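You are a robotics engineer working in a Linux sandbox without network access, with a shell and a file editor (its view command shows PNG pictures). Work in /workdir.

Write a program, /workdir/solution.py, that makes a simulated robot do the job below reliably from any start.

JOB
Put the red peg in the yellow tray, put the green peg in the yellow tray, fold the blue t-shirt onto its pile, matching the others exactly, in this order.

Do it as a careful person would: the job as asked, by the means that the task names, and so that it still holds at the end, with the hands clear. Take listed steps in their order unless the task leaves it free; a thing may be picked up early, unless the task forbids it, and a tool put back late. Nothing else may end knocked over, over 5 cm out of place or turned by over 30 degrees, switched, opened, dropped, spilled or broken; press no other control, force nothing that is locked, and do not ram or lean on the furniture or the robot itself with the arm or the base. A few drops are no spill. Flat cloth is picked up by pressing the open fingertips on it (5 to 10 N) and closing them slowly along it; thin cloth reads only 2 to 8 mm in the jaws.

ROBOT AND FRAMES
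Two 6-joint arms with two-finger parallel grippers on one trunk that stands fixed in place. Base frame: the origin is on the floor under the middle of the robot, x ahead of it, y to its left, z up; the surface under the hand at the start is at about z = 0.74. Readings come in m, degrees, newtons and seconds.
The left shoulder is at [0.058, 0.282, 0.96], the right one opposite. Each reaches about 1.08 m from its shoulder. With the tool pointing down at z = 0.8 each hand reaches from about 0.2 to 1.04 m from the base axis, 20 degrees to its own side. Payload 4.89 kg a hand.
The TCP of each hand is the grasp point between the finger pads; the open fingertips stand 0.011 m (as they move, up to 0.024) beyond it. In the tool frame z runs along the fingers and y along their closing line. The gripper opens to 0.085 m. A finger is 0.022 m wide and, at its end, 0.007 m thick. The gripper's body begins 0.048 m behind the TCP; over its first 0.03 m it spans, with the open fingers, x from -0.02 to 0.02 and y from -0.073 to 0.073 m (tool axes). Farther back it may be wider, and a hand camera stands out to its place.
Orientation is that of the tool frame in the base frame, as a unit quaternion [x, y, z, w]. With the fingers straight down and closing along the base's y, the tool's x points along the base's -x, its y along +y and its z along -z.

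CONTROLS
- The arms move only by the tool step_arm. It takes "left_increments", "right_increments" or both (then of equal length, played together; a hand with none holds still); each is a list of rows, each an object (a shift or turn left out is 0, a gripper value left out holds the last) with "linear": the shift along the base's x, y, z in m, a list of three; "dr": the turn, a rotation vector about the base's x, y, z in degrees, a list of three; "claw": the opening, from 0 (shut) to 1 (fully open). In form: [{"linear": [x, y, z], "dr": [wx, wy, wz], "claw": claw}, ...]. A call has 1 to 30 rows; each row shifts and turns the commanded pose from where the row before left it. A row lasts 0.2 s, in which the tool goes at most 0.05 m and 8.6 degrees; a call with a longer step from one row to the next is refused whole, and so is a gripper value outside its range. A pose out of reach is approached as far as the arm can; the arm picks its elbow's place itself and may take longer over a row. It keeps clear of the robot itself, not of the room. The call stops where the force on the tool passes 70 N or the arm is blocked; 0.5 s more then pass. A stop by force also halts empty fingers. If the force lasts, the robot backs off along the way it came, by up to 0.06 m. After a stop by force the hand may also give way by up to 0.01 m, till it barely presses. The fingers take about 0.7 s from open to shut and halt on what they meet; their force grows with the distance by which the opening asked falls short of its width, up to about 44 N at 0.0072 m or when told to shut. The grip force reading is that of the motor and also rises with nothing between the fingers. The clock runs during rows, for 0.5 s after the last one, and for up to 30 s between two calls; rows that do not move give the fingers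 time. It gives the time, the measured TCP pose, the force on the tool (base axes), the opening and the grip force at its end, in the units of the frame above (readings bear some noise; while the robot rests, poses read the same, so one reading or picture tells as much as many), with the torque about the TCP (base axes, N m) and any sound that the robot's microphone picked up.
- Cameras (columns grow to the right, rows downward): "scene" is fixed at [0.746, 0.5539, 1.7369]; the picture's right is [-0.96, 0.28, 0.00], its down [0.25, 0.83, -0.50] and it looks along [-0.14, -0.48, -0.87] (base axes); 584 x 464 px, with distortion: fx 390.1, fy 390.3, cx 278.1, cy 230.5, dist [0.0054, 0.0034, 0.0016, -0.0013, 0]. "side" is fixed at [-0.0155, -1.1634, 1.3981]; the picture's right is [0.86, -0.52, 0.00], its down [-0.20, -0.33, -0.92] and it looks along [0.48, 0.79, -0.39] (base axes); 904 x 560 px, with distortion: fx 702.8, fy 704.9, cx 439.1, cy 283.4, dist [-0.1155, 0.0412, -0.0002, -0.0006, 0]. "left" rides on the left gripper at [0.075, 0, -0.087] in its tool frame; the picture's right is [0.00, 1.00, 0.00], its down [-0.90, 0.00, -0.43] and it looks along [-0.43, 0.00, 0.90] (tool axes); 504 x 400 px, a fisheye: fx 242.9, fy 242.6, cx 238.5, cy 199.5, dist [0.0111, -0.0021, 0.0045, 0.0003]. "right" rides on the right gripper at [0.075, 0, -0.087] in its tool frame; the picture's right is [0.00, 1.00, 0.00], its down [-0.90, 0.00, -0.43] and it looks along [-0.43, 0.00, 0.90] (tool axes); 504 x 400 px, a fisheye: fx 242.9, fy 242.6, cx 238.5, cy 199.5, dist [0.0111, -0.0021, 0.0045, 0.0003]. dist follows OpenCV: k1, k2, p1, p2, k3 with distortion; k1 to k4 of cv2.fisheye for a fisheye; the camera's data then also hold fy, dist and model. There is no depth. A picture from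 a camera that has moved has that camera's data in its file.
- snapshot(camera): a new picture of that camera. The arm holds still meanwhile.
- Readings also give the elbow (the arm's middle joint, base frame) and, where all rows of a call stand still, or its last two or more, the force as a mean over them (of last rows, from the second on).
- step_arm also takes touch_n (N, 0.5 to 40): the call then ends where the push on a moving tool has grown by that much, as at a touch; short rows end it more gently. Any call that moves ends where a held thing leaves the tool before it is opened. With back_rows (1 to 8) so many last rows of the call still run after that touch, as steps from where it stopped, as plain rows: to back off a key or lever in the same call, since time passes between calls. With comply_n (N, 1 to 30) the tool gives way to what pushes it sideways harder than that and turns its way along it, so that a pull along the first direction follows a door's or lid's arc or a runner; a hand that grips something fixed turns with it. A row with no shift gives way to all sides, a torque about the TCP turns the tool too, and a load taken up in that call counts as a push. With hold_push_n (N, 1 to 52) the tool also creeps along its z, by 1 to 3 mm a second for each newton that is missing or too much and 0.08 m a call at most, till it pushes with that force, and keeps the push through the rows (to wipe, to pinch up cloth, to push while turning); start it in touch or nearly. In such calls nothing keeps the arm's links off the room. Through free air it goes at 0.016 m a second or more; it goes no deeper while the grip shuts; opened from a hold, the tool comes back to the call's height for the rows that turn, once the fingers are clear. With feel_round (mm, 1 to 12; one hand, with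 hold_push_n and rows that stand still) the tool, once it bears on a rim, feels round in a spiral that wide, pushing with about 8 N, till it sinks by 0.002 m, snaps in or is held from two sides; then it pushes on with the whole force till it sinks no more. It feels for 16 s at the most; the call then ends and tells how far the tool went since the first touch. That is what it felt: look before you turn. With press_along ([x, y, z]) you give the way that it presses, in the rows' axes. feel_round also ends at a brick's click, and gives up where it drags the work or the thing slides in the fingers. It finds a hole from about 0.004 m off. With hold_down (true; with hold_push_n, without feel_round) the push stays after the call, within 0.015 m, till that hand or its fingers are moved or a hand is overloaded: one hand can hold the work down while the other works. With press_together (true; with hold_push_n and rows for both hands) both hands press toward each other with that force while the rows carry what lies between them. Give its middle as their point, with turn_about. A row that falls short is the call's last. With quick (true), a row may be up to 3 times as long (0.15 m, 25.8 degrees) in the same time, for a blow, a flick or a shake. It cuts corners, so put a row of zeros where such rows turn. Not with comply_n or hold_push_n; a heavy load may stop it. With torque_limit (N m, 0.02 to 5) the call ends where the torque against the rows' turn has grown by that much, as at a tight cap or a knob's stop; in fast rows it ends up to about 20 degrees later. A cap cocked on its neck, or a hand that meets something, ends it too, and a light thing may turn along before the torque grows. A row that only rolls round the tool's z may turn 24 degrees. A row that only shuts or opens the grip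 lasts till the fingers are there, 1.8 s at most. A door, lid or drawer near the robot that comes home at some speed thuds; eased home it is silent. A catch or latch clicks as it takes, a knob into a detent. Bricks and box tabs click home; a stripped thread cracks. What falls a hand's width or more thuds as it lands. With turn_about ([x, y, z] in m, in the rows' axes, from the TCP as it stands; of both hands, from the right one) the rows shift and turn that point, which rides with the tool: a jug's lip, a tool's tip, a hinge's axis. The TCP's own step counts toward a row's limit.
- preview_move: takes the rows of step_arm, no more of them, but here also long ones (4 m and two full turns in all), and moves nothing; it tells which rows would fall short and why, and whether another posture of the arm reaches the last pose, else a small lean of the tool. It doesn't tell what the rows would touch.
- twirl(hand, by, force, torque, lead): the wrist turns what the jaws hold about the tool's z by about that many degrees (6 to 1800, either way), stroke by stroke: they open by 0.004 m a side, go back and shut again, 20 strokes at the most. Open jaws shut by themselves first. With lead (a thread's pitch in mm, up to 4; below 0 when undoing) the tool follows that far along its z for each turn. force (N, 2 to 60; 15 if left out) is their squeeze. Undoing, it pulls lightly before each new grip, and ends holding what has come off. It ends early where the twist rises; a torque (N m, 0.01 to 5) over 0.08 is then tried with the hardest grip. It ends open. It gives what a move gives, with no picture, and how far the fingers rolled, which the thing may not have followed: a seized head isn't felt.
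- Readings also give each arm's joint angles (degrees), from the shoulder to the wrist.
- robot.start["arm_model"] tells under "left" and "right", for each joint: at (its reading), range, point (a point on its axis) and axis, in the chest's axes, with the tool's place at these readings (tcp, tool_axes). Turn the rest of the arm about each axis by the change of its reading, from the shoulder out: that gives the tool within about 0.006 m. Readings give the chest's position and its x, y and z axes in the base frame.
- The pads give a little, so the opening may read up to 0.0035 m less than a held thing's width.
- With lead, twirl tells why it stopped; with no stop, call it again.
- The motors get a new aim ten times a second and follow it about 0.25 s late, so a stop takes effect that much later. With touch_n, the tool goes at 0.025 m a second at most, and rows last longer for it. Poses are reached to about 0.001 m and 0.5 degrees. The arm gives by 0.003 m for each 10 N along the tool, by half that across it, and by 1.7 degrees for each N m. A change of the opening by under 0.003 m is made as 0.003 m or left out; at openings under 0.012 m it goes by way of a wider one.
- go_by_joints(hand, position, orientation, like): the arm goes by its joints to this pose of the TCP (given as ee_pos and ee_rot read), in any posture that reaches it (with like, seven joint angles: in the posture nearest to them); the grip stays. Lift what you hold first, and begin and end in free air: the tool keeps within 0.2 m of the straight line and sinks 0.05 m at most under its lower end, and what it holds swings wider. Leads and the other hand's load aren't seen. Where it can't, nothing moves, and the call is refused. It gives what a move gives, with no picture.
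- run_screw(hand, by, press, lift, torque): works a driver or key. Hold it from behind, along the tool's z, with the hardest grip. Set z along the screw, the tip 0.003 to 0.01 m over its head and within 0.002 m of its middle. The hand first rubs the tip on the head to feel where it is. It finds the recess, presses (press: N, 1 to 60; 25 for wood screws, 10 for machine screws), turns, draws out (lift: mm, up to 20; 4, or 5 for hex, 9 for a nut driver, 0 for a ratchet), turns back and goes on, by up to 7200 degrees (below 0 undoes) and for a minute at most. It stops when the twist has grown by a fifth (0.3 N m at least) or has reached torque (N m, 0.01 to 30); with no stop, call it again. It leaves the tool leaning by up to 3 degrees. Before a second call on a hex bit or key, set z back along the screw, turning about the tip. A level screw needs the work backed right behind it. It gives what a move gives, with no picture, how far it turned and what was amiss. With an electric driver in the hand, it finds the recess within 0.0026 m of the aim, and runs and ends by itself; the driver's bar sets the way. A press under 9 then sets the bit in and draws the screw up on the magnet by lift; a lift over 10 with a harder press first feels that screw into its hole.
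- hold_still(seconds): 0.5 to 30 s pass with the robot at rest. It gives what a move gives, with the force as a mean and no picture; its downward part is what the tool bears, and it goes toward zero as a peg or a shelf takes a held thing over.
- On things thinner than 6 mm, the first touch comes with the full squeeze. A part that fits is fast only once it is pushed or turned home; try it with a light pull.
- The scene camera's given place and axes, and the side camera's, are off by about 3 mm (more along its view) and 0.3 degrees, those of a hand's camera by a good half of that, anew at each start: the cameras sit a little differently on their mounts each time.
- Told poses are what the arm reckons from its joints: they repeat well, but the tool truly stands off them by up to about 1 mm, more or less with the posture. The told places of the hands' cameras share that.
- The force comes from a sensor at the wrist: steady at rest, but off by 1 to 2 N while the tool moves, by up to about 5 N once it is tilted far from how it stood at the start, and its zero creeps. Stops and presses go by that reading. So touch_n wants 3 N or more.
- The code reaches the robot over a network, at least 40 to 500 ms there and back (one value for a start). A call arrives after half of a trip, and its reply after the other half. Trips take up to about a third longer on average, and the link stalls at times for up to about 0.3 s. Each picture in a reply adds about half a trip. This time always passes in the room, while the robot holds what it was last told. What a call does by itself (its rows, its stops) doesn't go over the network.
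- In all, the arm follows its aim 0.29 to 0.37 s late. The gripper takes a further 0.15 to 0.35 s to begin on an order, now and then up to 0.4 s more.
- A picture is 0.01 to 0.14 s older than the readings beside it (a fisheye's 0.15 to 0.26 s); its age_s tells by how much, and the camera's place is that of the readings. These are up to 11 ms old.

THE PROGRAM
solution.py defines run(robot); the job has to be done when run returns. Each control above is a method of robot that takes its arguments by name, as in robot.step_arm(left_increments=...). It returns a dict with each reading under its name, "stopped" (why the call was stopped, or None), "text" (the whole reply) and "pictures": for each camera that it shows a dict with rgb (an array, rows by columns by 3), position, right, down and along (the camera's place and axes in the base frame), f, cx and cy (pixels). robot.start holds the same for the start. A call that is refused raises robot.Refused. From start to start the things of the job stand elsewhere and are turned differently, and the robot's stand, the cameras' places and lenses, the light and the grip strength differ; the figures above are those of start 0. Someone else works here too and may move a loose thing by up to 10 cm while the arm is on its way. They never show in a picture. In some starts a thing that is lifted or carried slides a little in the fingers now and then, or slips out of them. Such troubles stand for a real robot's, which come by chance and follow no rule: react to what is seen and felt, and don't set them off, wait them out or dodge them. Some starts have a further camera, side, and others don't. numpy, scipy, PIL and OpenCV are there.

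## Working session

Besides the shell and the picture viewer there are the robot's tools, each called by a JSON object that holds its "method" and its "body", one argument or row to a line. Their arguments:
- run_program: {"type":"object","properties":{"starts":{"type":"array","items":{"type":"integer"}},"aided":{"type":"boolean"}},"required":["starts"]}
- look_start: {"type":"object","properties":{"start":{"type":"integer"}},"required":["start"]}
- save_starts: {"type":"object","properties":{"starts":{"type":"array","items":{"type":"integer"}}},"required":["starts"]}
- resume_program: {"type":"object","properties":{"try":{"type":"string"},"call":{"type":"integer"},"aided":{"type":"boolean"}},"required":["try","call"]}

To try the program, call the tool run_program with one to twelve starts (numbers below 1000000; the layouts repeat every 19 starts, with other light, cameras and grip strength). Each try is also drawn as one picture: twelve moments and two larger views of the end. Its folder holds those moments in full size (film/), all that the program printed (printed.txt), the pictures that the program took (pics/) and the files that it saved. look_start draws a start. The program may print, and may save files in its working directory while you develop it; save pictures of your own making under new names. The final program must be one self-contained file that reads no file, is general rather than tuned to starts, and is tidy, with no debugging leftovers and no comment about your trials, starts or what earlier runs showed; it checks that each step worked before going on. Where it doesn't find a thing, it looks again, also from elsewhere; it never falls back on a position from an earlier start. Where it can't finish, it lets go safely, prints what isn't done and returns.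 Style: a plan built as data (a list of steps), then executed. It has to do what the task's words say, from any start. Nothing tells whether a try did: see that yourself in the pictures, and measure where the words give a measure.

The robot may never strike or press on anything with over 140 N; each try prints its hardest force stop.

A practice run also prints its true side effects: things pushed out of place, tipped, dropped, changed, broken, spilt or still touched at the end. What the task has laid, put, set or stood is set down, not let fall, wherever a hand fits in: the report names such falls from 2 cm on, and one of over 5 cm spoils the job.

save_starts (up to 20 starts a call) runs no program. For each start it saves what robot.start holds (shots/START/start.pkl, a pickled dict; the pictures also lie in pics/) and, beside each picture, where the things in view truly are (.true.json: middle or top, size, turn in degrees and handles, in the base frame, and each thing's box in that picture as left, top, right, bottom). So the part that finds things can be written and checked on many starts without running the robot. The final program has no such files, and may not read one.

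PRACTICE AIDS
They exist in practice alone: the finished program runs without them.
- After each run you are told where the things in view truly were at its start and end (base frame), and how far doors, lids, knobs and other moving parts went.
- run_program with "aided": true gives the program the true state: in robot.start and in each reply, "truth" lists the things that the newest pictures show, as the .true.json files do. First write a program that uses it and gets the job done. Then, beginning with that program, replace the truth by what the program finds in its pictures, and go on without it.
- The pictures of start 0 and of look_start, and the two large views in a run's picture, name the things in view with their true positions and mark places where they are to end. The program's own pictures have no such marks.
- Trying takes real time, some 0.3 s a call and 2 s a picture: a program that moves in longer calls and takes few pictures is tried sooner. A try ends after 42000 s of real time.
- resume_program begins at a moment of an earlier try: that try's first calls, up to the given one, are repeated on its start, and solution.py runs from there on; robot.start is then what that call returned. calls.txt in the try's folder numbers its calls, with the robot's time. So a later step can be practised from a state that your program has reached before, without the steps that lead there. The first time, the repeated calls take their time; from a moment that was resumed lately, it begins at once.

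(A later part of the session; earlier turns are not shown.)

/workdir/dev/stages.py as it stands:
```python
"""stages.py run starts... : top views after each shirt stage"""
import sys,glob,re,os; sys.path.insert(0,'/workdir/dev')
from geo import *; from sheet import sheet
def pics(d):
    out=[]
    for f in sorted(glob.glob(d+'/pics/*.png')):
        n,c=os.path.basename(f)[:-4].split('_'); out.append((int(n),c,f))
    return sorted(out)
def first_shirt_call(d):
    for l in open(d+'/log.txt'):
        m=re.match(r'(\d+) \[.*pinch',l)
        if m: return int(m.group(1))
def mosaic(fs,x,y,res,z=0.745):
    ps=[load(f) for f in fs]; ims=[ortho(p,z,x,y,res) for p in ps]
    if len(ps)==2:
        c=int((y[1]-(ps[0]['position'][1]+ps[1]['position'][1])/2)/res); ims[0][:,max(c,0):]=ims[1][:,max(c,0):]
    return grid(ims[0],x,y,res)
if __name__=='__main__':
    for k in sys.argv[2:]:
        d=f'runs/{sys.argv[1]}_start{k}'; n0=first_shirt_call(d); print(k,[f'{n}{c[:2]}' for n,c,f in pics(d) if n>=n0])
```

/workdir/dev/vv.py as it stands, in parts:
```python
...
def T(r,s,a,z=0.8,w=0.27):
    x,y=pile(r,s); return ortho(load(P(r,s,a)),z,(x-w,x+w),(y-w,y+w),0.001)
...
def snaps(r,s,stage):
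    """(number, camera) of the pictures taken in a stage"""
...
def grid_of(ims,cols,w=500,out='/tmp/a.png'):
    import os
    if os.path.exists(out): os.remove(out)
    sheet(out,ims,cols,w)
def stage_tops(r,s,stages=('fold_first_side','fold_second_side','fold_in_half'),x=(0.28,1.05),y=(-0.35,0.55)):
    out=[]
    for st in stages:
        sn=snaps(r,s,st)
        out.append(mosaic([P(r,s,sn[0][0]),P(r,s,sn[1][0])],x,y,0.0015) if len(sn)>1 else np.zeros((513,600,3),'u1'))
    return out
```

```bash
cd /workdir; cat dev/p3_pegs.py; cat dev/vv.py dev/dry.py
```

```text
# ---------------------------------------------------------------- the workplace

class Job:
    """The arms and what is known of the workplace."""

    def __init__(self, robot):
        self.arms = Arms(robot)
        self.table = self.pile = self.tray = None
        self.pictures = []


def hover(hand, point, z, yaw, opening=None):
    pos = at(point, z)
    return Aim(pos, leaned(hand, pos, yaw), opening)


def overview(job, shift=(0.0, 0.0)):
    """Raise both open hands over the table and take a picture with each."""
    job.arms.move({hand: [hover(hand, np.add(spot, shift), 1.33, 0.0, 1.0)]
                   for hand, spot in zip(HANDS, ((0.57, 0.25), (0.57, -0.33)))})
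    job.pictures = [job.arms.picture(hand) for hand in HANDS]
    return Top(job.pictures, TABLE + 0.005)


def search(job, what, finder):
    """What the finder makes of an overview, taken from further places if it finds nothing."""
    for shift in ((0.0, 0.0), (0.08, -0.12), (-0.08, 0.08)):
        found = finder(overview(job, shift))
        if found is not None:
            return found
    raise Unfinished("cannot see " + what)


def survey(job):
    def workplace(top):
        found = (find_table(top), find_tray(Top(job.pictures, TABLE + TRAY_RIM / 2)),
                 find_pile(Top(job.pictures, PILE_TOP - 0.012)))
        return found if all(found) else None

    job.table, job.tray, job.pile = search(job, "the table with the tray and the pile", workplace)
    log("survey", np.round(job.table, 3), job.tray, job.pile)  # dev


# ---------------------------------------------------------------- the pegs

PEG_MIDDLE = 0.009
TRAY_FLOOR, TRAY_RIM = 0.004, 0.03
PILE_TOP = TABLE + 0.039
PEG_OPENING = 0.046
OVER_TABLE, OVER_RIM, OVER_CLOTH = 0.028, 0.043, 0.075  # heights at which a peg is carried


def peg_grip(point, floor, yaw, lean):
    """The tool pose that holds a peg lying on the floor at point, along the heading yaw."""
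    rot = tool(yaw, lean, yaw)
    tilt = np.radians(abs(lean))
    z = floor + 0.003 + TIPS * np.cos(tilt) + 0.011 * np.sin(tilt)
    return at(point - 0.015 * rot.apply([0, 0, 1])[:2], z), rot


def peg_lean(hand, point, yaw, leans=(0, 10, -10, 20, -20)):
    """The least lean along the peg with which the hand can take it and lift it, or None."""
    for lean in leans:
        pos, rot = peg_grip(point, TABLE, yaw, lean)
        if reaches(hand, pos + [0, 0, 0.03], rot):
            return lean
    return None


def aim_at_peg(job, hand, colour, peg):
    """Bring the open hand over the peg until a close look finds it where it was expected."""
    for _ in range(4):
        job.arms.go(hand, hover(hand, peg.origin, TABLE + 0.17, peg.heading, 1.0))
        top = Top.around([job.arms.picture(hand)], TABLE + PEG_MIDDLE, peg.origin, 0.17)
        seen = find_peg(top, colour, job.table)
        log("   peg", colour, peg, "->", seen)  # dev
        if seen is None:
            break
        if length(seen.origin - peg.origin) < 0.02 and abs(wrap(seen.heading - peg.heading, 180)) < 20:
            return Box(seen.origin, peg.heading + wrap(seen.heading - peg.heading, 180), seen.size), top
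        peg = seen
    return None, None


def free_grip(top, peg, colour):
    """How far from the peg's middle to grip it so that the fingers meet nothing else."""
    others = top.colour["blue"] | top.colour["green" if colour == "red" else "red"]
    along, across = np.abs(peg.local(top.xy[others])[:, 1]) < PEG_OPENING / 2 + 0.009, peg.local(top.xy[others])[:, 0]
    offsets = sorted(np.linspace(-0.036, 0.036, 13), key=abs)
    return min(offsets, key=lambda offset: max(20, np.sum(along & (np.abs(across - offset) < 0.012))))


def draw_peg_near(job, hand, peg):
    """Press the shut fingertips on a peg that lies too far away to be gripped, and draw it toward the arm."""
    arms = job.arms
    aim = hold(hand, at(peg.origin, TABLE + PEG_MIDDLE), 90 if hand == "left" else -90)
    arms.go(hand, Aim(aim.pos + [0, 0, 0.04], aim.rot, 0.0))
    arms.go(hand, Aim(aim.pos), touch_n=4)
    near = arms.pos[hand] + at(0.14 * way(heading_of(arm_base(hand) - aim.pos)), 0)
    arms.go(hand, Aim(near), Aim(near + [0, 0, 0.1]), step=0.025)


def take_peg(job, hand, colour, peg):
    """Grip the peg. Gives the heading and lean of the grip, or None if the peg is not held."""
    arms = job.arms
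    peg, top = aim_at_peg(job, hand, colour, peg)
    lean = peg and peg_lean(hand, peg.origin, peg.heading)
    if lean is None:
        if peg:
            draw_peg_near(job, hand, peg)
        return None
    offset = free_grip(top, peg, colour)
    pos, rot = peg_grip(peg.point(offset), TABLE, peg.heading, lean)
    arms.go(hand, Aim(pos + [0, 0, 0.045], rot, claw(PEG_OPENING)))
    arms.go(hand, Aim(pos), touch_n=5)
    arms.go(hand, Aim(claw=0.0))
    held = holds_peg(job, hand)
    if held and abs(offset) < 0.015:
        return peg.heading, lean
    if held:
        arms.go(hand, Aim(arms.pos[hand] + np.append(np.sign(offset) * 0.07 * way(peg.heading), 0.001)), step=0.02)
    let_go(job, hand, PEG_OPENING)
    return None


def let_go(job, hand, opening):
    arms = job.arms
    arms.go(hand, Aim(claw=claw(opening)))
    back = arms.pos[hand] - 0.06 * arms.rot[hand].apply([0, 0, 1])
    arms.go(hand, Aim(back), hover(hand, back, TABLE + 0.19, 0.0, 1.0))


def holds_peg(job, hand):
    return 0.008 < job.arms.width(hand) < 0.03 and "left the tool" not in (job.arms.reading["stopped"] or "")


def carry_peg(job, hand, point, yaw, lean, height):
    """Carry the held peg this high over the table to point. True if it is still held."""
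    arms = job.arms
    pos, rot = peg_grip(point, TABLE + height, yaw, lean)
    arms.go(hand, Aim(at(arms.pos[hand], pos[2])), Aim(pos, rot), step=0.03)
    return holds_peg(job, hand)


def put_peg_down(job, hand, point, floor, yaw, lean, height):
    """Carry the peg to point and set it on the floor there, unless it slips out on the way."""
    if holds_peg(job, hand) and carry_peg(job, hand, point, yaw, lean, height):
        pos, rot = peg_grip(point, floor, yaw, lean)
        job.arms.go(hand, Aim(pos - [0, 0, 0.002], rot), touch_n=4)
    let_go(job, hand, job.arms.width(hand) + 0.012)


def crosses(top, clearance, start, end):
    """Whether the straight way from start to end comes close to cloth."""
    line = np.linspace(start[:2], end[:2], 30)
    return top.sample(clearance, line).min() < 0.04


def hand_over_spot(job, top, colour, peg, lean):
    """A bare spot that both hands reach, with the heading in which the peg is to lie there."""
    to_cloth = top.distance_to(top.cloth)
    taken = top.cloth | top.colour["yellow"] | top.colour["green" if colour == "red" else "red"]
    room = top.distance_to(taken)
    spots = []
    for x in np.arange(job.table.near + 0.06, job.table.far - 0.12, 0.025):
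        for y in np.arange(-0.2, job.table.left - 0.22, 0.025):
            spot = np.array([x, y])
            if top.sample(room, spot) < 0.07:
                continue
            yaw = heading_of(at(spot, 0) - arm_base("right"))
            next_lean = peg_lean("right", spot, yaw)
            if next_lean is not None and peg_lean("left", spot, yaw, [lean]) is not None:
                detours = crosses(top, to_cloth, peg, spot) + 2 * crosses(top, to_cloth, spot, job.tray.origin)
                spots.append((detours + 0.01 * abs(next_lean) + length(spot - job.tray.origin), x, y, yaw))
    if not spots:
        raise Unfinished("there is no bare spot to pass the peg on")
    _, x, y, yaw = min(spots)
    return np.array([x, y]), yaw


def pass_peg_on(job, top, colour, lean):
    """The left hand lays its peg where the right hand reaches it."""
    start = job.arms.pos["left"]
    spot, yaw = hand_over_spot(job, top, colour, start, lean)
    log("   spot", spot, yaw)  # dev
    height = OVER_CLOTH if crosses(top, top.distance_to(top.cloth), start, spot) else OVER_TABLE
    put_peg_down(job, "left", spot, TABLE, yaw, lean, height)


def tray_in_place(job, lean):
    """Hold the peg just past the tray and look whether the tray still stands where it was seen."""
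    pos = peg_grip(job.tray.origin + [0.065, 0.0], TABLE + OVER_RIM, 0.0, lean)[0]
    job.arms.go("right", Aim(pos, leaned("right", pos, 0.0, lean)), step=0.03)
    top = Top.around([job.arms.picture("right")], TABLE + TRAY_RIM - 0.005, job.tray.origin, 0.25, 0.002)
    parts = top.patches(top.colour["yellow"] & ~top.cloth, 0.003)
    log("   tray", job.tray, "->", [(Box.tightest(top.xy[p]), job.tray.holds(top.xy[p], 0.012).mean()) for p in parts])  # dev
    return bool(parts) and job.tray.holds(top.xy[parts[0]], 0.012).mean() > 0.9


def lay_peg_in_tray(job, top, colour, yaw, lean):
    """The right hand lays its peg in the free half of the tray, or back again if the tray has gone."""
    place, floor = job.arms.pos["right"][:2], TABLE
    beside = job.tray.origin + [0.02, 0.14]
    height = OVER_CLOTH if crosses(top, top.distance_to(top.cloth), place, beside) else OVER_RIM
    if carry_peg(job, "right", beside, 0.0, lean, height) and tray_in_place(job, lean):
        other = find_peg(top, "green" if colour == "red" else "red", job.table)
        halves = [job.tray.point(side * 0.024) for side in (-1, 1)]
        place = max(halves, key=lambda half: length(half - other.origin) if other else 0)
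        floor, height, yaw = TABLE + TRAY_FLOOR, OVER_RIM, wrap(job.tray.heading + 90, 180)
    put_peg_down(job, "right", place, floor, yaw, lean, height)


def put_peg_in_tray(job, colour):
    def peg_and_tray(top):
        found = top, find_peg(top, colour, job.table), find_tray(Top(job.pictures, TABLE + TRAY_RIM / 2))
        return found if all(found) else None

    for _ in range(9):
        top, peg, job.tray = search(job, f"the {colour} peg and the tray", peg_and_tray)
        if job.tray.holds([peg.point(end * 0.025) for end in (-1, 1)]).all():
            return
        hand = "left" if peg_lean("right", peg.origin, peg.heading) is None else "right"
        grip = take_peg(job, hand, colour, peg)
        if grip and hand == "left":
            pass_peg_on(job, top, colour, grip[1])
        elif grip:
            lay_peg_in_tray(job, top, colour, *grip)
    raise Unfinished(f"the {colour} peg would not go into the tray")


import sys; sys.path.insert(0,'/workdir/dev')
from stages import *
def P(r,s,n): return glob.glob(f'/workdir/runs/{r}_start{s}/pics/{n:03d}_*.png')[0]
def M(r,s,a): return mosaic([P(r,s,a),P(r,s,a+1)],(0.25,1.15),(-0.35,0.55),0.002)
def pile(r,s):
    for l in open(f'/workdir/runs/{r}_start{s}/log.txt'):
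        if l.startswith('survey'): return [float(v) for v in re.findall(r'Box\(\[(.*?)\]',l)[1].split(',')]
def T(r,s,a,z=0.8,w=0.27):
    x,y=pile(r,s); return ortho(load(P(r,s,a)),z,(x-w,x+w),(y-w,y+w),0.001)
def B(r,s,a): return ortho(load(P(r,s,a)),0.765,(0.33,0.87),(-0.38,0.16),0.001)
def S(r,s,a,c=None,w=170):
    p=load(P(r,s,a))
    if c is None: c=(*pile(r,s),0.82)
    u,v=project(p,np.array(c)); im=cv2.copyMakeBorder(cv2.imread(P(r,s,a)),400,400,400,400,0)
    return im[int(v)+400-w:int(v)+400+w,int(u)+400-w:int(u)+400+w]
def snaps(r,s,stage):
    """(number, camera) of the pictures taken in a stage"""
    on=False; calls=[]; allc=[]
    for l in open(f'/workdir/runs/{r}_start{s}/log.txt'):
        if l.startswith('STAGE'): on=l.split()[1]==stage
        m=re.match(r'(\d+) snap (\w+)',l)
        if m: allc.append((on,m.group(2)))
    ps=[p for p in pics(f'/workdir/runs/{r}_start{s}') if p[0]>0]
    ps=ps[len(ps)-len(allc):]
    return [(p[0],p[1]) for p,(o,c) in zip(ps,allc) if o]
def grid_of(ims,cols,w=500,out='/tmp/a.png'):
    import os
    if os.path.exists(out): os.remove(out)
    sheet(out,ims,cols,w)
def stage_tops(r,s,stages=('fold_first_side','fold_second_side','fold_in_half'),x=(0.28,1.05),y=(-0.35,0.55)):
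    out=[]
    for st in stages:
        sn=snaps(r,s,st)
        out.append(mosaic([P(r,s,sn[0][0]),P(r,s,sn[1][0])],x,y,0.0015) if len(sn)>1 else np.zeros((513,600,3),'u1'))
    return out
"""dry run: a fake robot that only integrates the rows and checks reach"""
import sys, pickle, json, numpy as np, importlib.util, os
from scipy.spatial.transform import Rotation as Rot
src=open('/workdir/solution.py').read(); os.chdir('/workdir/tmp'); G={'DRY':True}; exec(src,G); K={'np':np}; exec(open('/workdir/dev/kin.py').read(),K); G.update(joints=K['joints'],clearance=K['clearance']); sys.path.insert(0,'/workdir/dev'); from geo import load; import glob
NOISE=float(os.environ.get('NOISE',0))
class Fake:
    class Refused(Exception): pass
    def __init__(s,k):
        s.start=pickle.load(open(f'/workdir/shots/{k}/start.pkl','rb')); tr={}
        for c in ('scene','side','left','right'):
            for t in json.load(open(f'/workdir/shots/{k}/pics/000_{c}.true.json'))['things']: tr[(t['name'],t.get('centre',[0])[-1])]=t
        s.start['truth']=list(tr.values()); s.s=dict(s.start); s.n=0; s.k=k; s.YL=[t for t in s.start['truth'] if t['name']=='peg tray'][0]['top'][1]+1.19
    def step_arm(s,**kw):
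        r=dict(s.s); k=3 if kw.get('quick') else 1; H=('left','right')
        p={h:np.array(r[h+'_ee_pos']) for h in H}; q={h:Rot.from_quat(r[h+'_ee_rot']) for h in H}
        n=max(len(kw.get(h+'_increments',[])) for h in H); J={h:[] for h in H}; U={h:0 for h in H}; C=[]
        for i in range(n):
            for h in H:
                row=kw[h+'_increments'][i] if h+'_increments' in kw else {}
                l=np.array(row.get('linear',[0,0,0])); d=np.array(row.get('dr',[0,0,0]))
                assert np.linalg.norm(l)<=0.05*k+1e-9 and np.linalg.norm(d)<=8.6*k+1e-9,(l,d)
                p[h]=p[h]+l; q[h]=Rot.from_rotvec(np.radians(d))*q[h]; j,u=G['joints'](h,p[h],q[h]); U[h]=max(U[h],u); J[h].append(j)
            C.append(G['clearance']((p['left'],q['left']),(p['right'],q['right'])))
        msg=''
        for h in H:
            r[h+'_ee_pos']=p[h].tolist(); r[h+'_ee_rot']=q[h].as_quat().tolist()
            j=np.array(J[h]); j[:,5]=np.unwrap(j[:,5],period=360); lo=np.array([-170,-95,2,-66,15,-172]); hi=np.array([170,112,162,273,165,172])
            if U[h]>0.996 or (j<lo).any() or (j>hi).any(): msg+=f' {h} use {U[h]:.2f} {j.min(0).round()} {j.max(0).round()}'
        c=min(C,key=lambda c:c[0]); y=max(c[2] for c in C)
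        if c[0]<0.04: msg+=f' clear {c[0]:.3f} {int(c[1][0]),int(c[1][1])}'
        if y>s.YL-0.02: msg+=f' wall {y-s.YL:.3f}'
        r['text']=''; r['stopped']=None; r['t']+=0.2*n+0.7; s.n+=1
        if msg: print('  call',s.n,G['DEV'].get('stage'),sys._getframe(2).f_code.co_name,sys._getframe(3).f_lineno,msg)
        s.s=r; return r
    def snapshot(s,camera):
        s.s['t']+=0.15; s.n+=1; f=sorted(glob.glob(f'/workdir/runs/003_start{s.k}/pics/00[23]_{camera}.png'))
        return dict(s.s,pictures={camera:load(f[0])}) if f else dict(s.s,pictures=s.start['pictures'])
    def hold_still(s,seconds): s.s['t']+=seconds; s.n+=1; return s.s
import cv2
def thing(job,name): return [t for t in job.arms.robot.start['truth'] if t['name']==name]
def DRY_SURVEY(job):
    T=thing(job,'peg tray')[0]['top']; job.table=G['Table'](T[0]-.48,T[0]+.27,T[1]+1.19,T[1]-.41); G['overview'](job)
    job.pile=G['Box']((T[0]-.265,([t['centre'][1] for t in thing(job,'folded blue t-shirt')]+[T[1]])[0]),2,(.35,.275))
def DRY_TOP(job,poly=None):
    top=G['Top']([],.74); st=G['DEV']['stage']; X0=job.table.near; Fr=G['Frame']; U=G['UPPER_OUTLINE']
    def shirt(fr,left,right,hem=.654):
        half=np.vstack([U,[(-.24,.225),(-.654,.235)]]); P=np.vstack([half*[1,-1],half[::-1]]); 
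        Q=[]
        for a,b in zip(P,np.roll(P,-1,0)): Q+=list(np.linspace(a,b,20))
        Q=np.array(Q); Q[:,1]=Q[:,1].clip(-right,left); Q[:,0]=Q[:,0].clip(-hem,1); return fr.origin+Q@fr.axes
    Y=G['neck_y'](job); x3=max(X0+.025,.39)+.138; H=90+NOISE
    if poly is None:
        if st=='spread_shirt':
            sh=thing(job,'blue t-shirt')[0]; N=np.array(sh['neck'][:2]); poly=shirt(Fr(N,G['heading_of'](np.array(sh['own_corners'][3][:2])-N)-109.7),1,.19,.33)
        elif st=='fold_first_side': poly=shirt(Fr((max(X0,.37)+.2,Y),H),.215,1)
        elif st=='fold_second_side': poly=shirt(Fr((x3,Y),H),.14,1)
        elif st=='fold_in_half': poly=shirt(Fr((x3,Y),H),.14,.14)
        else:
            f=Fr(job.strip.origin,job.strip.heading); poly=[f.point(-.06,-.14),f.point(-.06,.14),f.point(.293,.14),f.point(.293,-.14)]
    m=np.zeros(top.seen.shape,np.uint8); cv2.fillPoly(m,[np.round((np.array(poly)-top.low)/top.cell).astype('i4')[:,::-1]],1); top.cloth=m>0; return top
G.update(DRY_SURVEY=DRY_SURVEY,DRY_TOP=DRY_TOP)
for k in sys.argv[1:]:
    f=Fake(int(k)); print('start',k); G['run'](f); print('  t',round(f.s['t'],1))
```

```bash
cd /workdir; grep -v '^     T ' runs/017_start0/log.txt | cut -c1-230 | sed -n '45,175p'
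```

```text
38 snap left
   peg green Box([0.7674, 0.4228], -56.0, [0.0687, 0.0248]) -> Box([0.7696, 0.4271], -57.5, [0.0756, 0.0225])
39 [take_peg<put_peg_in_tray] t=58.8 rows=3 wall=3 stop=None | l [0.769, 0.426, 0.812] Fz 1.1 w 0.046 ff 0.0 | r [0.569, -0.331, 1.329] Fz 0.0 w 0.0852 ff 0.0
40 [take_peg<put_peg_in_tray] t=61.4 rows=1 wall=6 stop=None | l [0.769, 0.426, 0.766] Fz -0.1 w 0.046 ff 0.1 | r [0.569, -0.331, 1.329] Fz 0.1 w 0.0852 ff 0.1
41 [take_peg<put_peg_in_tray] t=63.0 rows=1 wall=4 stop=None | l [0.769, 0.426, 0.766] Fz 0.1 w 0.0176 ff 44.1 | r [0.569, -0.331, 1.329] Fz -0.1 w 0.0852 ff 0.1
   spot [ 0.82999987 -0.025     ] 27.157238527867534
42 [carry_peg<put_peg_down<pass_peg_on] t=67.4 rows=17 wall=11 stop=None | l [0.83, -0.026, 0.794] Fz -1.2 w 0.0176 ff 43.5 | r [0.569, -0.331, 1.329] Fz 0.8 w 0.0852 ff 0.0
43 [put_peg_down<pass_peg_on<put_peg_in_tray] t=69.7 rows=1 wall=7 stop=stopped in row 1 (left hand): the force on the tool changed by as much as was asked; the commanded pose now lies on the row's line, as far along as the tool g
   SHORT 0.002 left joints allow a turn about the tool's z of: [220.0, -120.0]
44 [let_go<put_peg_down<pass_peg_on] t=71.0 rows=1 wall=3 stop=None | l [0.83, -0.026, 0.766] Fz 0.9 w 0.03 ff 0.0 | r [0.569, -0.331, 1.329] Fz 0.8 w 0.0852 ff 0.0
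45 [let_go<put_peg_down<pass_peg_on] t=73.7 rows=6 wall=5 stop=None | l [0.83, -0.026, 0.93] Fz -0.7 w 0.0852 ff 0.1 | r [0.569, -0.331, 1.329] Fz 0.4 w 0.0852 ff 0.1
46 [overview<search<put_peg_in_tray] t=76.9 rows=12 wall=6 stop=None | l [0.569, 0.25, 1.329] Fz 0.0 w 0.0852 ff 0.1 | r [0.57, -0.33, 1.331] Fz 0.7 w 0.0852 ff 0.1
47 snap left
48 snap right
49 [aim_at_peg<take_peg<put_peg_in_tray] t=81.5 rows=12 wall=8 stop=None | l [0.57, 0.25, 1.33] Fz -0.1 w 0.0852 ff 0.0 | r [0.826, -0.026, 0.912] Fz 0.8 w 0.0852 ff 0.1
50 snap right
   peg green Box([0.827, -0.0269], 22.2, [0.0673, 0.0218]) -> Box([0.8303, -0.0283], 27.7, [0.0768, 0.022])
51 [take_peg<put_peg_in_tray] t=84.0 rows=3 wall=4 stop=None | l [0.57, 0.25, 1.33] Fz 0.0 w 0.0852 ff 0.0 | r [0.83, -0.028, 0.812] Fz 0.8 w 0.046 ff 0.1
52 [take_peg<put_peg_in_tray] t=86.6 rows=1 wall=5 stop=None | l [0.569, 0.25, 1.33] Fz 0.2 w 0.0852 ff 0.1 | r [0.83, -0.027, 0.767] Fz 0.4 w 0.046 ff 0.0
53 [take_peg<put_peg_in_tray] t=88.2 rows=1 wall=4 stop=None | l [0.569, 0.25, 1.33] Fz 0.2 w 0.0852 ff 0.0 | r [0.83, -0.027, 0.767] Fz 0.7 w 0.0176 ff 43.6
54 [carry_peg<lay_peg_in_tray<put_peg_in_tray] t=91.4 rows=12 wall=8 stop=None | l [0.569, 0.25, 1.33] Fz 0.6 w 0.0852 ff 0.0 | r [0.8, -0.302, 0.81] Fz 0.3 w 0.0176 ff 43.9
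55 [tray_in_place<lay_peg_in_tray<put_peg_in_tray] t=93.2 rows=5 wall=4 stop=None | l [0.57, 0.25, 1.33] Fz 0.4 w 0.0852 ff 0.1 | r [0.844, -0.442, 0.81] Fz 0.7 w 0.0176 ff 43.4
56 snap right
   tray Box([0.78, -0.4425], -90.0, [0.13, 0.115]) -> [(Box([0.78, -0.4415], -90.0, [0.134, 0.112]), np.float64(1.0))]
57 [carry_peg<put_peg_down<lay_peg_in_tray] t=94.9 rows=4 wall=4 stop=None | l [0.57, 0.25, 1.33] Fz 0.2 w 0.0852 ff 0.2 | r [0.779, -0.418, 0.811] Fz 0.3 w 0.0176 ff 43.6
58 [put_peg_down<lay_peg_in_tray<put_peg_in_tray] t=97.8 rows=1 wall=7 stop=stopped in row 1 (right hand): the force on the tool changed by as much as was asked; the commanded pose now lies on the row's line, as far along as the t
   SHORT 0.002 right joints allow a turn about the tool's z of: [180.0, -160.0]
59 [let_go<put_peg_down<lay_peg_in_tray] t=99.2 rows=1 wall=3 stop=None | l [0.57, 0.25, 1.33] Fz 0.4 w 0.0852 ff 0.1 | r [0.78, -0.418, 0.771] Fz 0.9 w 0.0292 ff 0.0
60 [let_go<put_peg_down<lay_peg_in_tray] t=101.6 rows=5 wall=6 stop=None | l [0.57, 0.25, 1.33] Fz 0.8 w 0.0852 ff 0.1 | r [0.779, -0.418, 0.93] Fz -0.4 w 0.0852 ff 0.1
61 [overview<search<put_peg_in_tray] t=104.4 rows=10 wall=6 stop=None | l [0.57, 0.25, 1.33] Fz 0.1 w 0.0852 ff 0.1 | r [0.569, -0.33, 1.33] Fz 0.0 w 0.0852 ff 0.0
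62 snap left
63 snap right
STAGE spread_shirt
64 [overview<look_at_shirt<spread_shirt] t=106.1 rows=2 wall=3 stop=None | l [0.599, 0.299, 1.331] Fz -0.1 w 0.0852 ff 0.1 | r [0.599, -0.28, 1.33] Fz 0.8 w 0.0852 ff 0.1
65 snap left
66 snap right
67 snap side
   heap [0.737 0.004] 10.2 0.53
   pinch {'left': ([0.632, 0.204], 10, 0), 'right': ([0.728, -0.143], 10, 0)}
68 [carry<pinch<spread_shirt] t=110.2 rows=12 wall=8 stop=None | l [0.632, 0.204, 0.803] Fz 0.3 w 0.0404 ff 0.1 | r [0.727, -0.142, 0.802] Fz 1.1 w 0.04 ff 0.0
69 [pinch<spread_shirt] t=117.0 rows=4 wall=232 stop=None | l [0.632, 0.204, 0.767] Fz 8.8 w 0.0044 ff 13.2 | r [0.728, -0.141, 0.766] Fz 8.2 w 0.004 ff 13.9
70 [tighten<pinch<spread_shirt] t=118.0 rows=1 wall=39 stop=None | l [0.632, 0.203, 0.769] Fz -0.1 w 0.0044 ff 12.7 | r [0.728, -0.141, 0.768] Fz 0.6 w 0.004 ff 13.6
71 [carry<spread_shirt] t=124.8 rows=32 wall=185 stop=None | l [0.751, 0.226, 1.058] Fz 0.0 w 0.004 ff 12.2 | r [0.793, -0.082, 1.088] Fz 0.1 w 0.0036 ff 13.1
72 [carry<spread_shirt] t=125.9 rows=32 wall=29 stop=None | l [0.815, 0.232, 0.992] Fz 0.4 w 0.004 ff 12.2 | r [0.857, -0.075, 1.021] Fz 0.0 w 0.0036 ff 13.3
73 [release<spread_shirt] t=127.9 rows=3 wall=42 stop=None | l [0.815, 0.232, 0.992] Fz 0.0 w 0.004 ff 12.9 | r [0.827, -0.084, 1.088] Fz 0.6 w 0.0396 ff 0.0
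74 [spread_shirt] t=130.3 rows=8 wall=40 stop=None | l [0.815, 0.232, 0.992] Fz -0.3 w 0.004 ff 12.5 | r [0.495, 0.038, 1.08] Fz 0.5 w 0.0848 ff 0.0
75 snap right
76 snap side
   pinch {'right': ([0.46, 0.168], 6, 0)}
77 [carry<pinch<spread_shirt] t=132.9 rows=7 wall=38 stop=None | l [0.815, 0.232, 0.992] Fz -0.2 w 0.004 ff 12.6 | r [0.46, 0.17, 0.803] Fz -0.1 w 0.0404 ff 0.0
78 [pinch<spread_shirt] t=137.0 rows=4 wall=101 stop=None | l [0.815, 0.232, 0.992] Fz -0.2 w 0.004 ff 12.1 | r [0.461, 0.17, 0.767] Fz 10.2 w 0.0048 ff 43.7
79 [carry<hang_and_lay<spread_shirt] t=142.0 rows=21 wall=214 stop=None | l [0.955, 0.359, 1.326] Fz -0.4 w 0.004 ff 11.3 | r [0.952, -0.184, 1.324] Fz -0.4 w 0.0044 ff 43.9
80 snap side
81 [carry<hang_and_lay<spread_shirt] t=147.6 rows=22 wall=198 stop=None | l [0.371, 0.359, 0.772] Fz 1.4 w 0.0036 ff 11.1 | r [0.37, -0.18, 0.773] Fz 4.9 w 0.0044 ff 44.0
82 [release<hang_and_lay<spread_shirt] t=150.2 rows=3 wall=59 stop=None | l [0.369, 0.36, 0.842] Fz -0.8 w 0.0348 ff 0.1 | r [0.369, -0.18, 0.841] Fz -0.5 w 0.0352 ff 0.1
STAGE fold_first_side
83 [overview<look_at_shirt<fold_first_side] t=153.5 rows=12 wall=7 stop=None | l [0.601, 0.302, 1.331] Fz -0.1 w 0.0852 ff 0.1 | r [0.599, -0.277, 1.331] Fz 0.6 w 0.0848 ff 0.1
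84 snap left
85 snap right
86 snap side
   flat [0.571 0.412] 88.8 0.92 side 82.6 [-0.665 -0.193] 0.286
   pinch {'left': ([0.722, 0.371], 85, 0), 'right': ([0.671, -0.224], 85, 0)}
87 [carry<pinch<fold_first_side] t=157.4 rows=12 wall=6 stop=None | l [0.722, 0.372, 0.804] Fz -0.1 w 0.0404 ff 0.0 | r [0.67, -0.221, 0.803] Fz 1.0 w 0.04 ff 0.1
88 [pinch<fold_first_side] t=164.1 rows=4 wall=182 stop=None | l [0.722, 0.372, 0.767] Fz 8.9 w 0.0044 ff 13.7 | r [0.671, -0.221, 0.766] Fz 6.7 w 0.0036 ff 16.0
89 [tighten<pinch<fold_first_side] t=165.1 rows=1 wall=34 stop=None | l [0.722, 0.372, 0.769] Fz -0.2 w 0.004 ff 13.4 | r [0.671, -0.221, 0.766] Fz 7.0 w 0.0036 ff 16.0
90 [carry<hang_and_lay<fold_first_side] t=169.5 rows=15 wall=121 stop=None | l [0.931, 0.396, 1.283] Fz -0.4 w 0.004 ff 12.2 | r [0.929, -0.195, 1.283] Fz -0.3 w 0.0036 ff 15.2
91 snap side
92 [carry<hang_and_lay<fold_first_side] t=174.7 rows=21 wall=137 stop=None | l [0.387, 0.396, 0.776] Fz 0.9 w 0.004 ff 12.0 | r [0.386, -0.192, 0.775] Fz 1.1 w 0.0036 ff 14.9
93 [release<hang_and_lay<fold_first_side] t=176.7 rows=3 wall=42 stop=None | l [0.38, 0.396, 0.845] Fz -0.3 w 0.0348 ff 0.0 | r [0.379, -0.192, 0.844] Fz -0.6 w 0.0356 ff 0.1
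STAGE fold_second_side
94 [overview<look_at_shirt<fold_second_side] t=180.0 rows=12 wall=7 stop=None | l [0.6, 0.3, 1.331] Fz -0.7 w 0.0852 ff 0.0 | r [0.599, -0.278, 1.33] Fz 0.0 w 0.0852 ff 0.0
95 snap left
96 snap right
97 snap side
   one side [0.515 0.431] 90.6 0.94 fold 89.6 [ 0.002 -0.124] sleeve [-0.153 -0.176] corner [-0.628 -0.074] 0.261
   pinch {'left': ([0.846, 0.273], 90, 0), 'right': ([0.741, -0.201], 90, 0)}
98 [carry<pinch<fold_second_side] t=183.9 rows=13 wall=8 stop=None | l [0.846, 0.275, 0.803] Fz 1.2 w 0.0404 ff 0.0 | r [0.74, -0.198, 0.803] Fz 0.2 w 0.0404 ff 0.1
99 [pinch<fold_second_side] t=190.7 rows=4 wall=248 stop=None | l [0.846, 0.275, 0.768] Fz 7.5 w 0.004 ff 8.3 | r [0.739, -0.198, 0.766] Fz 7.4 w 0.0044 ff 26.3
100 [tighten<pinch<fold_second_side] t=191.7 rows=1 wall=47 stop=None | l [0.845, 0.275, 0.769] Fz -0.2 w 0.004 ff 8.4 | r [0.739, -0.198, 0.766] Fz 7.4 w 0.0044 ff 26.9
101 [carry<fold_over<fold_second_side] t=195.1 rows=13 wall=140 stop=None | l [0.516, 0.277, 0.783] Fz 0.3 w 0.0036 ff 7.8 | r [0.614, -0.197, 0.783] Fz 0.7 w 0.004 ff 25.9
102 snap side
103 [release<fold_over<fold_second_side] t=197.1 rows=3 wall=65 stop=None | l [0.507, 0.277, 0.852] Fz 0.2 w 0.0348 ff 0.0 | r [0.605, -0.196, 0.851] Fz 0.0 w 0.0352 ff 0.0
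STAGE fold_in_half
104 [overview<look_at_shirt<fold_in_half] t=200.4 rows=11 wall=19 stop=None | l [0.598, 0.301, 1.331] Fz -0.5 w 0.0852 ff 0.0 | r [0.599, -0.277, 1.33] Fz 0.1 w 0.0852 ff 0.0
105 snap left
106 snap right
107 snap side
   strip [0.53  0.429] 88.2 0.93 [90.0, 90.0] [0.    0.002] widths [[-0.146, 0.147], [-0.136, 0.138], [-0.136, 0.138], [-0.138, 0.138], [-0.136, 0.141]]
      left corner [-0.017 -0.143] start [-0.039 -0.116] end [-0.668 -0.108] hem -0.654
      right corner [-0.005  0.146] start [-0.027  0.119] end [-0.671  0.108] hem -0.654
   scoop left [0.675 0.412] -50 lean 0
   scoop right [0.386 0.424] 50 lean 0
108 [carry<scoop<fold_in_half] t=205.6 rows=19 wall=12 stop=None | l [0.662, 0.404, 0.803] Fz -0.1 w 0.042 ff 0.0 | r [0.398, 0.418, 0.803] Fz 0.0 w 0.0416 ff 0.1
109 [carry<scoop<fold_in_half] t=206.9 rows=3 wall=31 stop=None | l [0.663, 0.404, 0.765] Fz 4.3 w 0.042 ff 0.7 | r [0.398, 0.418, 0.764] Fz 4.0 w 0.042 ff 0.3
110 snap left
111 snap right
112 [scoop<fold_in_half] t=214.0 rows=4 wall=363 stop=None | l [0.654, 0.397, 0.768] Fz 6.9 w 0.0048 ff 8.7 | r [0.406, 0.411, 0.767] Fz 4.4 w 0.0036 ff 43.4
113 [tighten<scoop<fold_in_half] t=215.2 rows=1 wall=60 stop=None | l [0.654, 0.398, 0.771] Fz -0.5 w 0.0044 ff 8.5 | r [0.407, 0.411, 0.767] Fz 4.6 w 0.0036 ff 43.7
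114 [carry<fold_in_half] t=219.3 rows=16 wall=197 stop=None | l [0.658, 0.129, 1.053] Fz -0.7 w 0.004 ff 6.2 | r [0.404, 0.121, 1.057] Fz 0.2 w 0.0032 ff 43.9
115 snap side
116 [carry<fold_in_half] t=223.4 rows=15 wall=176 stop=None | l [0.638, -0.237, 0.783] Fz 0.9 w 0.004 ff 5.7 | r [0.424, -0.237, 0.784] Fz 0.6 w 0.0032 ff 43.9
117 snap side
118 [release<fold_in_half] t=225.5 rows=3 wall=77 stop=None | l [0.625, -0.222, 0.853] Fz -0.4 w 0.0348 ff 0.1 | r [0.424, -0.238, 0.853] Fz 0.2 w 0.0352 ff 0.1
STAGE slide_bundle
STAGE bring_pile_near
   push 0.0
STAGE lay_on_pile
119 [overview<look_at_shirt<see_bundle] t=229.3 rows=15 wall=10 stop=None | l [0.598, 0.302, 1.33] Fz -0.2 w 0.0852 ff 0.1 | r [0.6, -0.275, 1.33] Fz 0.3 w 0.0852 ff 0.2
120 snap left
121 snap right
122 snap side
   bundle [0.537 0.072] -90.6 hem [ 0.296 -0.001] lengths [[0.007, 0.314], [0.003, 0.344], [-0.002, 0.331], [-0.001, 0.331], [0.002, 0.32]] widths [[-0.143, 0.136], [-0.136, 0.138], [-0.14, 0.139]]
   neck by print [ 0.33  -0.007]
   pile Box([0.5095, -0.4473], 1.1, [0.3538, 0.2803]) -> Box([0.5098, -0.4464], 0.9, [0.3535, 0.2791])
   scoop left [ 0.67  -0.208] -91 lean 0
   scoop right [ 0.392 -0.205] -91 lean 0
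123 [carry<scoop<lay_on_pile] t=234.0 rows=16 wall=11 stop=None | l [0.648, -0.207, 0.803] Fz 0.5 w 0.0552 ff 0.1 | r [0.412, -0.2, 0.803] Fz 0.9 w 0.0552 ff 0.1
124 [carry<scoop<lay_on_pile] t=235.4 rows=3 wall=41 stop=None | l [0.648, -0.208, 0.766] Fz 7.9 w 0.056 ff 2.0 | r [0.413, -0.2, 0.764] Fz 4.0 w 0.0556 ff 0.7
125 snap left
126 snap right
127 [scoop<lay_on_pile] t=238.7 rows=6 wall=213 stop=None | l [0.635, -0.207, 0.77] Fz 6.8 w 0.0096 ff 43.6 | r [0.428, -0.2, 0.771] Fz 9.8 w 0.0092 ff 43.3
128 snap side
129 [carry<lay_on_pile] t=241.9 rows=11 wall=200 stop=None | l [0.63, -0.018, 1.151] Fz -1.1 w 0.0092 ff 42.1 | r [0.434, -0.012, 1.151] Fz -0.9 w 0.0088 ff 41.0
130 snap side
131 [carry<lay_on_pile] t=245.8 rows=15 wall=258 stop=None | l [0.318, -0.353, 1.131] Fz -0.3 w 0.0088 ff 40.4 | r [0.323, -0.546, 1.13] Fz 0.0 w 0.0084 ff 39.4
132 snap scene
133 snap side
134 [carry<lay_on_pile] t=249.8 rows=14 wall=238 stop=None | l [0.594, -0.343, 0.821] Fz 2.1 w 0.0088 ff 39.4 | r [0.6, -0.547, 0.821] Fz 2.0 w 0.0084 ff 39.3
135 snap scene
136 snap side
137 [release<lay_on_pile] t=252.1 rows=3 wall=94 stop=None | l [0.563, -0.316, 0.882] Fz 0.0 w 0.0508 ff 0.1 | r [0.58, -0.559, 0.882] Fz 0.2 w 0.05 ff 0.0
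```

```bash
cd /workdir/dev; cat > v1.py <<'E'
from vv import *
ims=[]
for s in (0,1,4,9,16,17):
    sn=snaps('017',s,'lay_on_pile')
    print(s,sn)
    r=[n for n,c in sn if c=='right'][-1]
    ims.append(T('017',s,r))
grid_of(ims,3,540)
E
python3 v1.py; cat stages.py geo.py | head -70
```

```text
0 [(148, 'left'), (149, 'right'), (150, 'side'), (154, 'left'), (155, 'right'), (157, 'side'), (159, 'side'), (161, 'scene'), (162, 'side'), (164, 'scene'), (165, 'side'), (168, 'right'), (169, 'scene'), (170, 'side')]
1 [(156, 'left'), (157, 'right'), (158, 'side'), (162, 'left'), (163, 'right'), (165, 'side'), (167, 'side'), (169, 'scene'), (170, 'side'), (172, 'scene'), (173, 'side'), (176, 'right'), (177, 'scene'), (178, 'side')]
4 [(158, 'left'), (159, 'right'), (160, 'side'), (163, 'left'), (164, 'right'), (167, 'side'), (169, 'side'), (171, 'scene'), (172, 'side'), (174, 'scene'), (175, 'side'), (178, 'right'), (179, 'scene'), (180, 'side')]
9 [(137, 'left'), (138, 'right'), (139, 'side'), (142, 'left'), (143, 'right'), (145, 'side'), (148, 'side'), (150, 'scene'), (151, 'side'), (153, 'scene'), (154, 'side'), (157, 'right'), (158, 'scene'), (159, 'side')]
16 [(151, 'left'), (152, 'right'), (153, 'side'), (156, 'left'), (157, 'right'), (159, 'side'), (162, 'side'), (164, 'scene'), (165, 'side'), (167, 'scene'), (168, 'side'), (171, 'right'), (172, 'scene'), (173, 'side')]
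17 [(137, 'left'), (138, 'right'), (139, 'side'), (143, 'left'), (144, 'right'), (147, 'side'), (150, 'side'), (152, 'scene'), (153, 'side'), (155, 'scene'), (156, 'side'), (159, 'right'), (160, 'scene'), (161, 'side')]
"""stages.py run starts... : top views after each shirt stage"""
import sys,glob,re,os; sys.path.insert(0,'/workdir/dev')
from geo import *; from sheet import sheet
def pics(d):
    out=[]
    for f in sorted(glob.glob(d+'/pics/*.png')):
        n,c=os.path.basename(f)[:-4].split('_'); out.append((int(n),c,f))
    return sorted(out)
def first_shirt_call(d):
    for l in open(d+'/log.txt'):
        m=re.match(r'(\d+) \[.*pinch',l)
        if m: return int(m.group(1))
def mosaic(fs,x,y,res,z=0.745):
    ps=[load(f) for f in fs]; ims=[ortho(p,z,x,y,res) for p in ps]
    if len(ps)==2:
        c=int((y[1]-(ps[0]['position'][1]+ps[1]['position'][1])/2)/res); ims[0][:,max(c,0):]=ims[1][:,max(c,0):]
    return grid(ims[0],x,y,res)
if __name__=='__main__':
    for k in sys.argv[2:]:
        d=f'runs/{sys.argv[1]}_start{k}'; n0=first_shirt_call(d); print(k,[f'{n}{c[:2]}' for n,c,f in pics(d) if n>=n0])
import numpy as np, cv2, json, pickle
def project(pic, P):
    P=np.asarray(P,float); d=P-np.asarray(pic['position'])
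    x=d@np.asarray(pic['right']); y=d@np.asarray(pic['down']); z=d@np.asarray(pic['along'])
    k=np.asarray(pic.get('dist',np.zeros(5))); fy=pic.get('fy',pic['f'])
    if pic.get('model')=='fisheye':
        r=np.hypot(x,y); th=np.arctan2(r,z); t2=th*th
        s=th*(1+t2*(k[0]+t2*(k[1]+t2*(k[2]+t2*k[3]))))/np.maximum(r,1e-9)
        u,v=x*s,y*s; ok=th<1.2
    else:
        zz=np.maximum(z,1e-3); a,b=x/zz,y/zz; r2=a*a+b*b; g=1+r2*(k[0]+r2*(k[1]+r2*k[4]))
        u=a*g+2*k[2]*a*b+k[3]*(r2+2*a*a); v=b*g+k[2]*(r2+2*b*b)+2*k[3]*a*b; ok=(z>0.01)&(r2<1.3)
    return np.where(ok,u*pic['f']+pic['cx'],-1e3), np.where(ok,v*fy+pic['cy'],-1e3)
def ortho(pic,z=0.745,x=(0.2,1.2),y=(-1.0,1.0),res=0.002):
    xs=np.arange(x[1],x[0],-res); ys=np.arange(y[1],y[0],-res)
    X,Y=np.meshgrid(xs,ys,indexing='ij')
    u,v=project(pic,np.dstack([X,Y,np.full_like(X,z)]))
    return cv2.remap(np.ascontiguousarray(pic['rgb'][:,:,::-1]),u.astype('f4'),v.astype('f4'),cv2.INTER_CUBIC)
def grid(im,x=(0.2,1.2),y=(-1.0,1.0),res=0.002,step=0.1):
    im=im.copy(); ov=im.copy()
    for a in np.arange(np.ceil(x[0]/step)*step,x[1],step):
        r=int(round((x[1]-a)/res)); cv2.line(ov,(0,r),(im.shape[1],r),(255,255,255),1)
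    for b in np.arange(np.ceil(y[0]/step)*step,y[1],step):
        c=int(round((y[1]-b)/res)); cv2.line(ov,(c,0),(c,im.shape[0]),(255,255,255),1)
    im=cv2.addWeighted(im,0.75,ov,0.25,0)
    for a in np.arange(np.ceil(x[0]/step)*step,x[1],step):
        r=int(round((x[1]-a)/res)); cv2.putText(im,'%.1f'%a,(2,r-2),0,0.4,(0,255,255),1)
    for b in np.arange(np.ceil(y[0]/step)*step,y[1],step):
        c=int(round((y[1]-b)/res)); cv2.putText(im,'%.1f'%b,(c+2,12),0,0.4,(0,255,255),1)
    return im
def load(png):
    p=json.load(open(png[:-4]+'.json')); p['rgb']=cv2.imread(png)[:,:,::-1]; return p
def start(s): return pickle.load(open(f'/workdir/shots/{s}/start.pkl','rb'))
```

View /tmp/a.png

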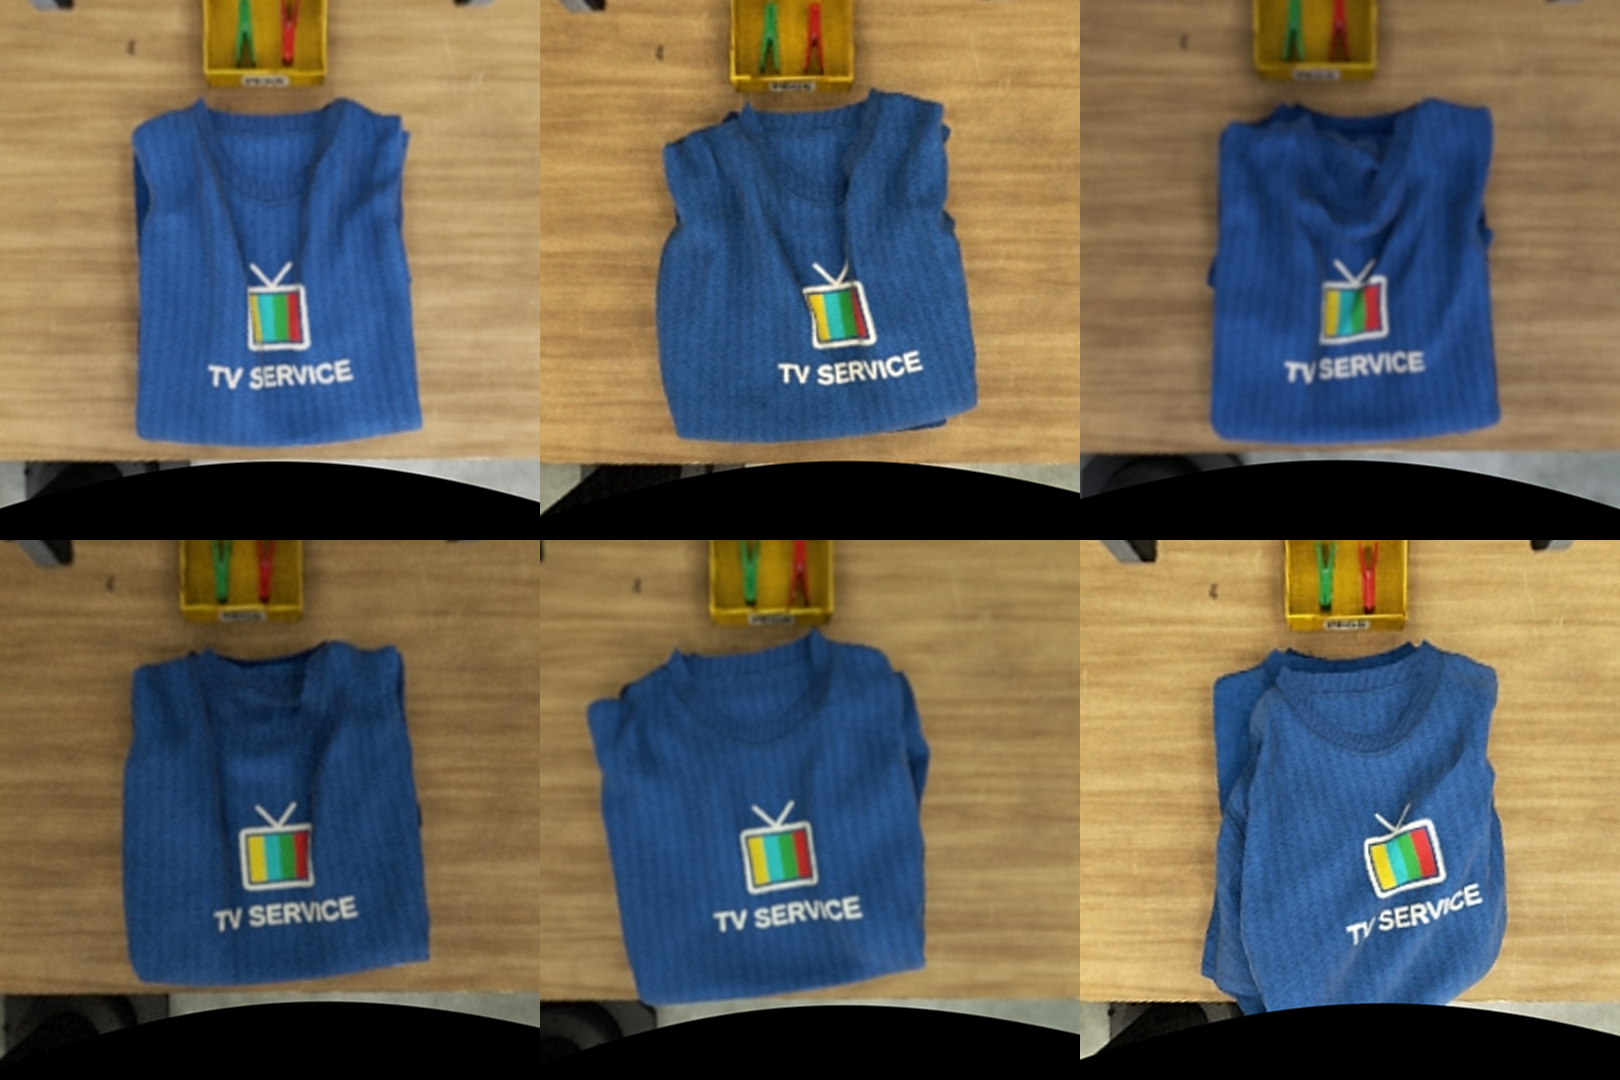

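```bash
cd /workdir/dev; cat > v1.py <<'E'
from vv import *
ims=[]
for s in (0,1,4,9,16,17):
    ims+=stage_tops('017',s,('fold_first_side','fold_second_side','fold_in_half','lay_on_pile'),x=(0.28,1.08),y=(-0.35,0.55))
grid_of(ims,4,400)
E
python3 v1.py
```

```text
(no output)
```

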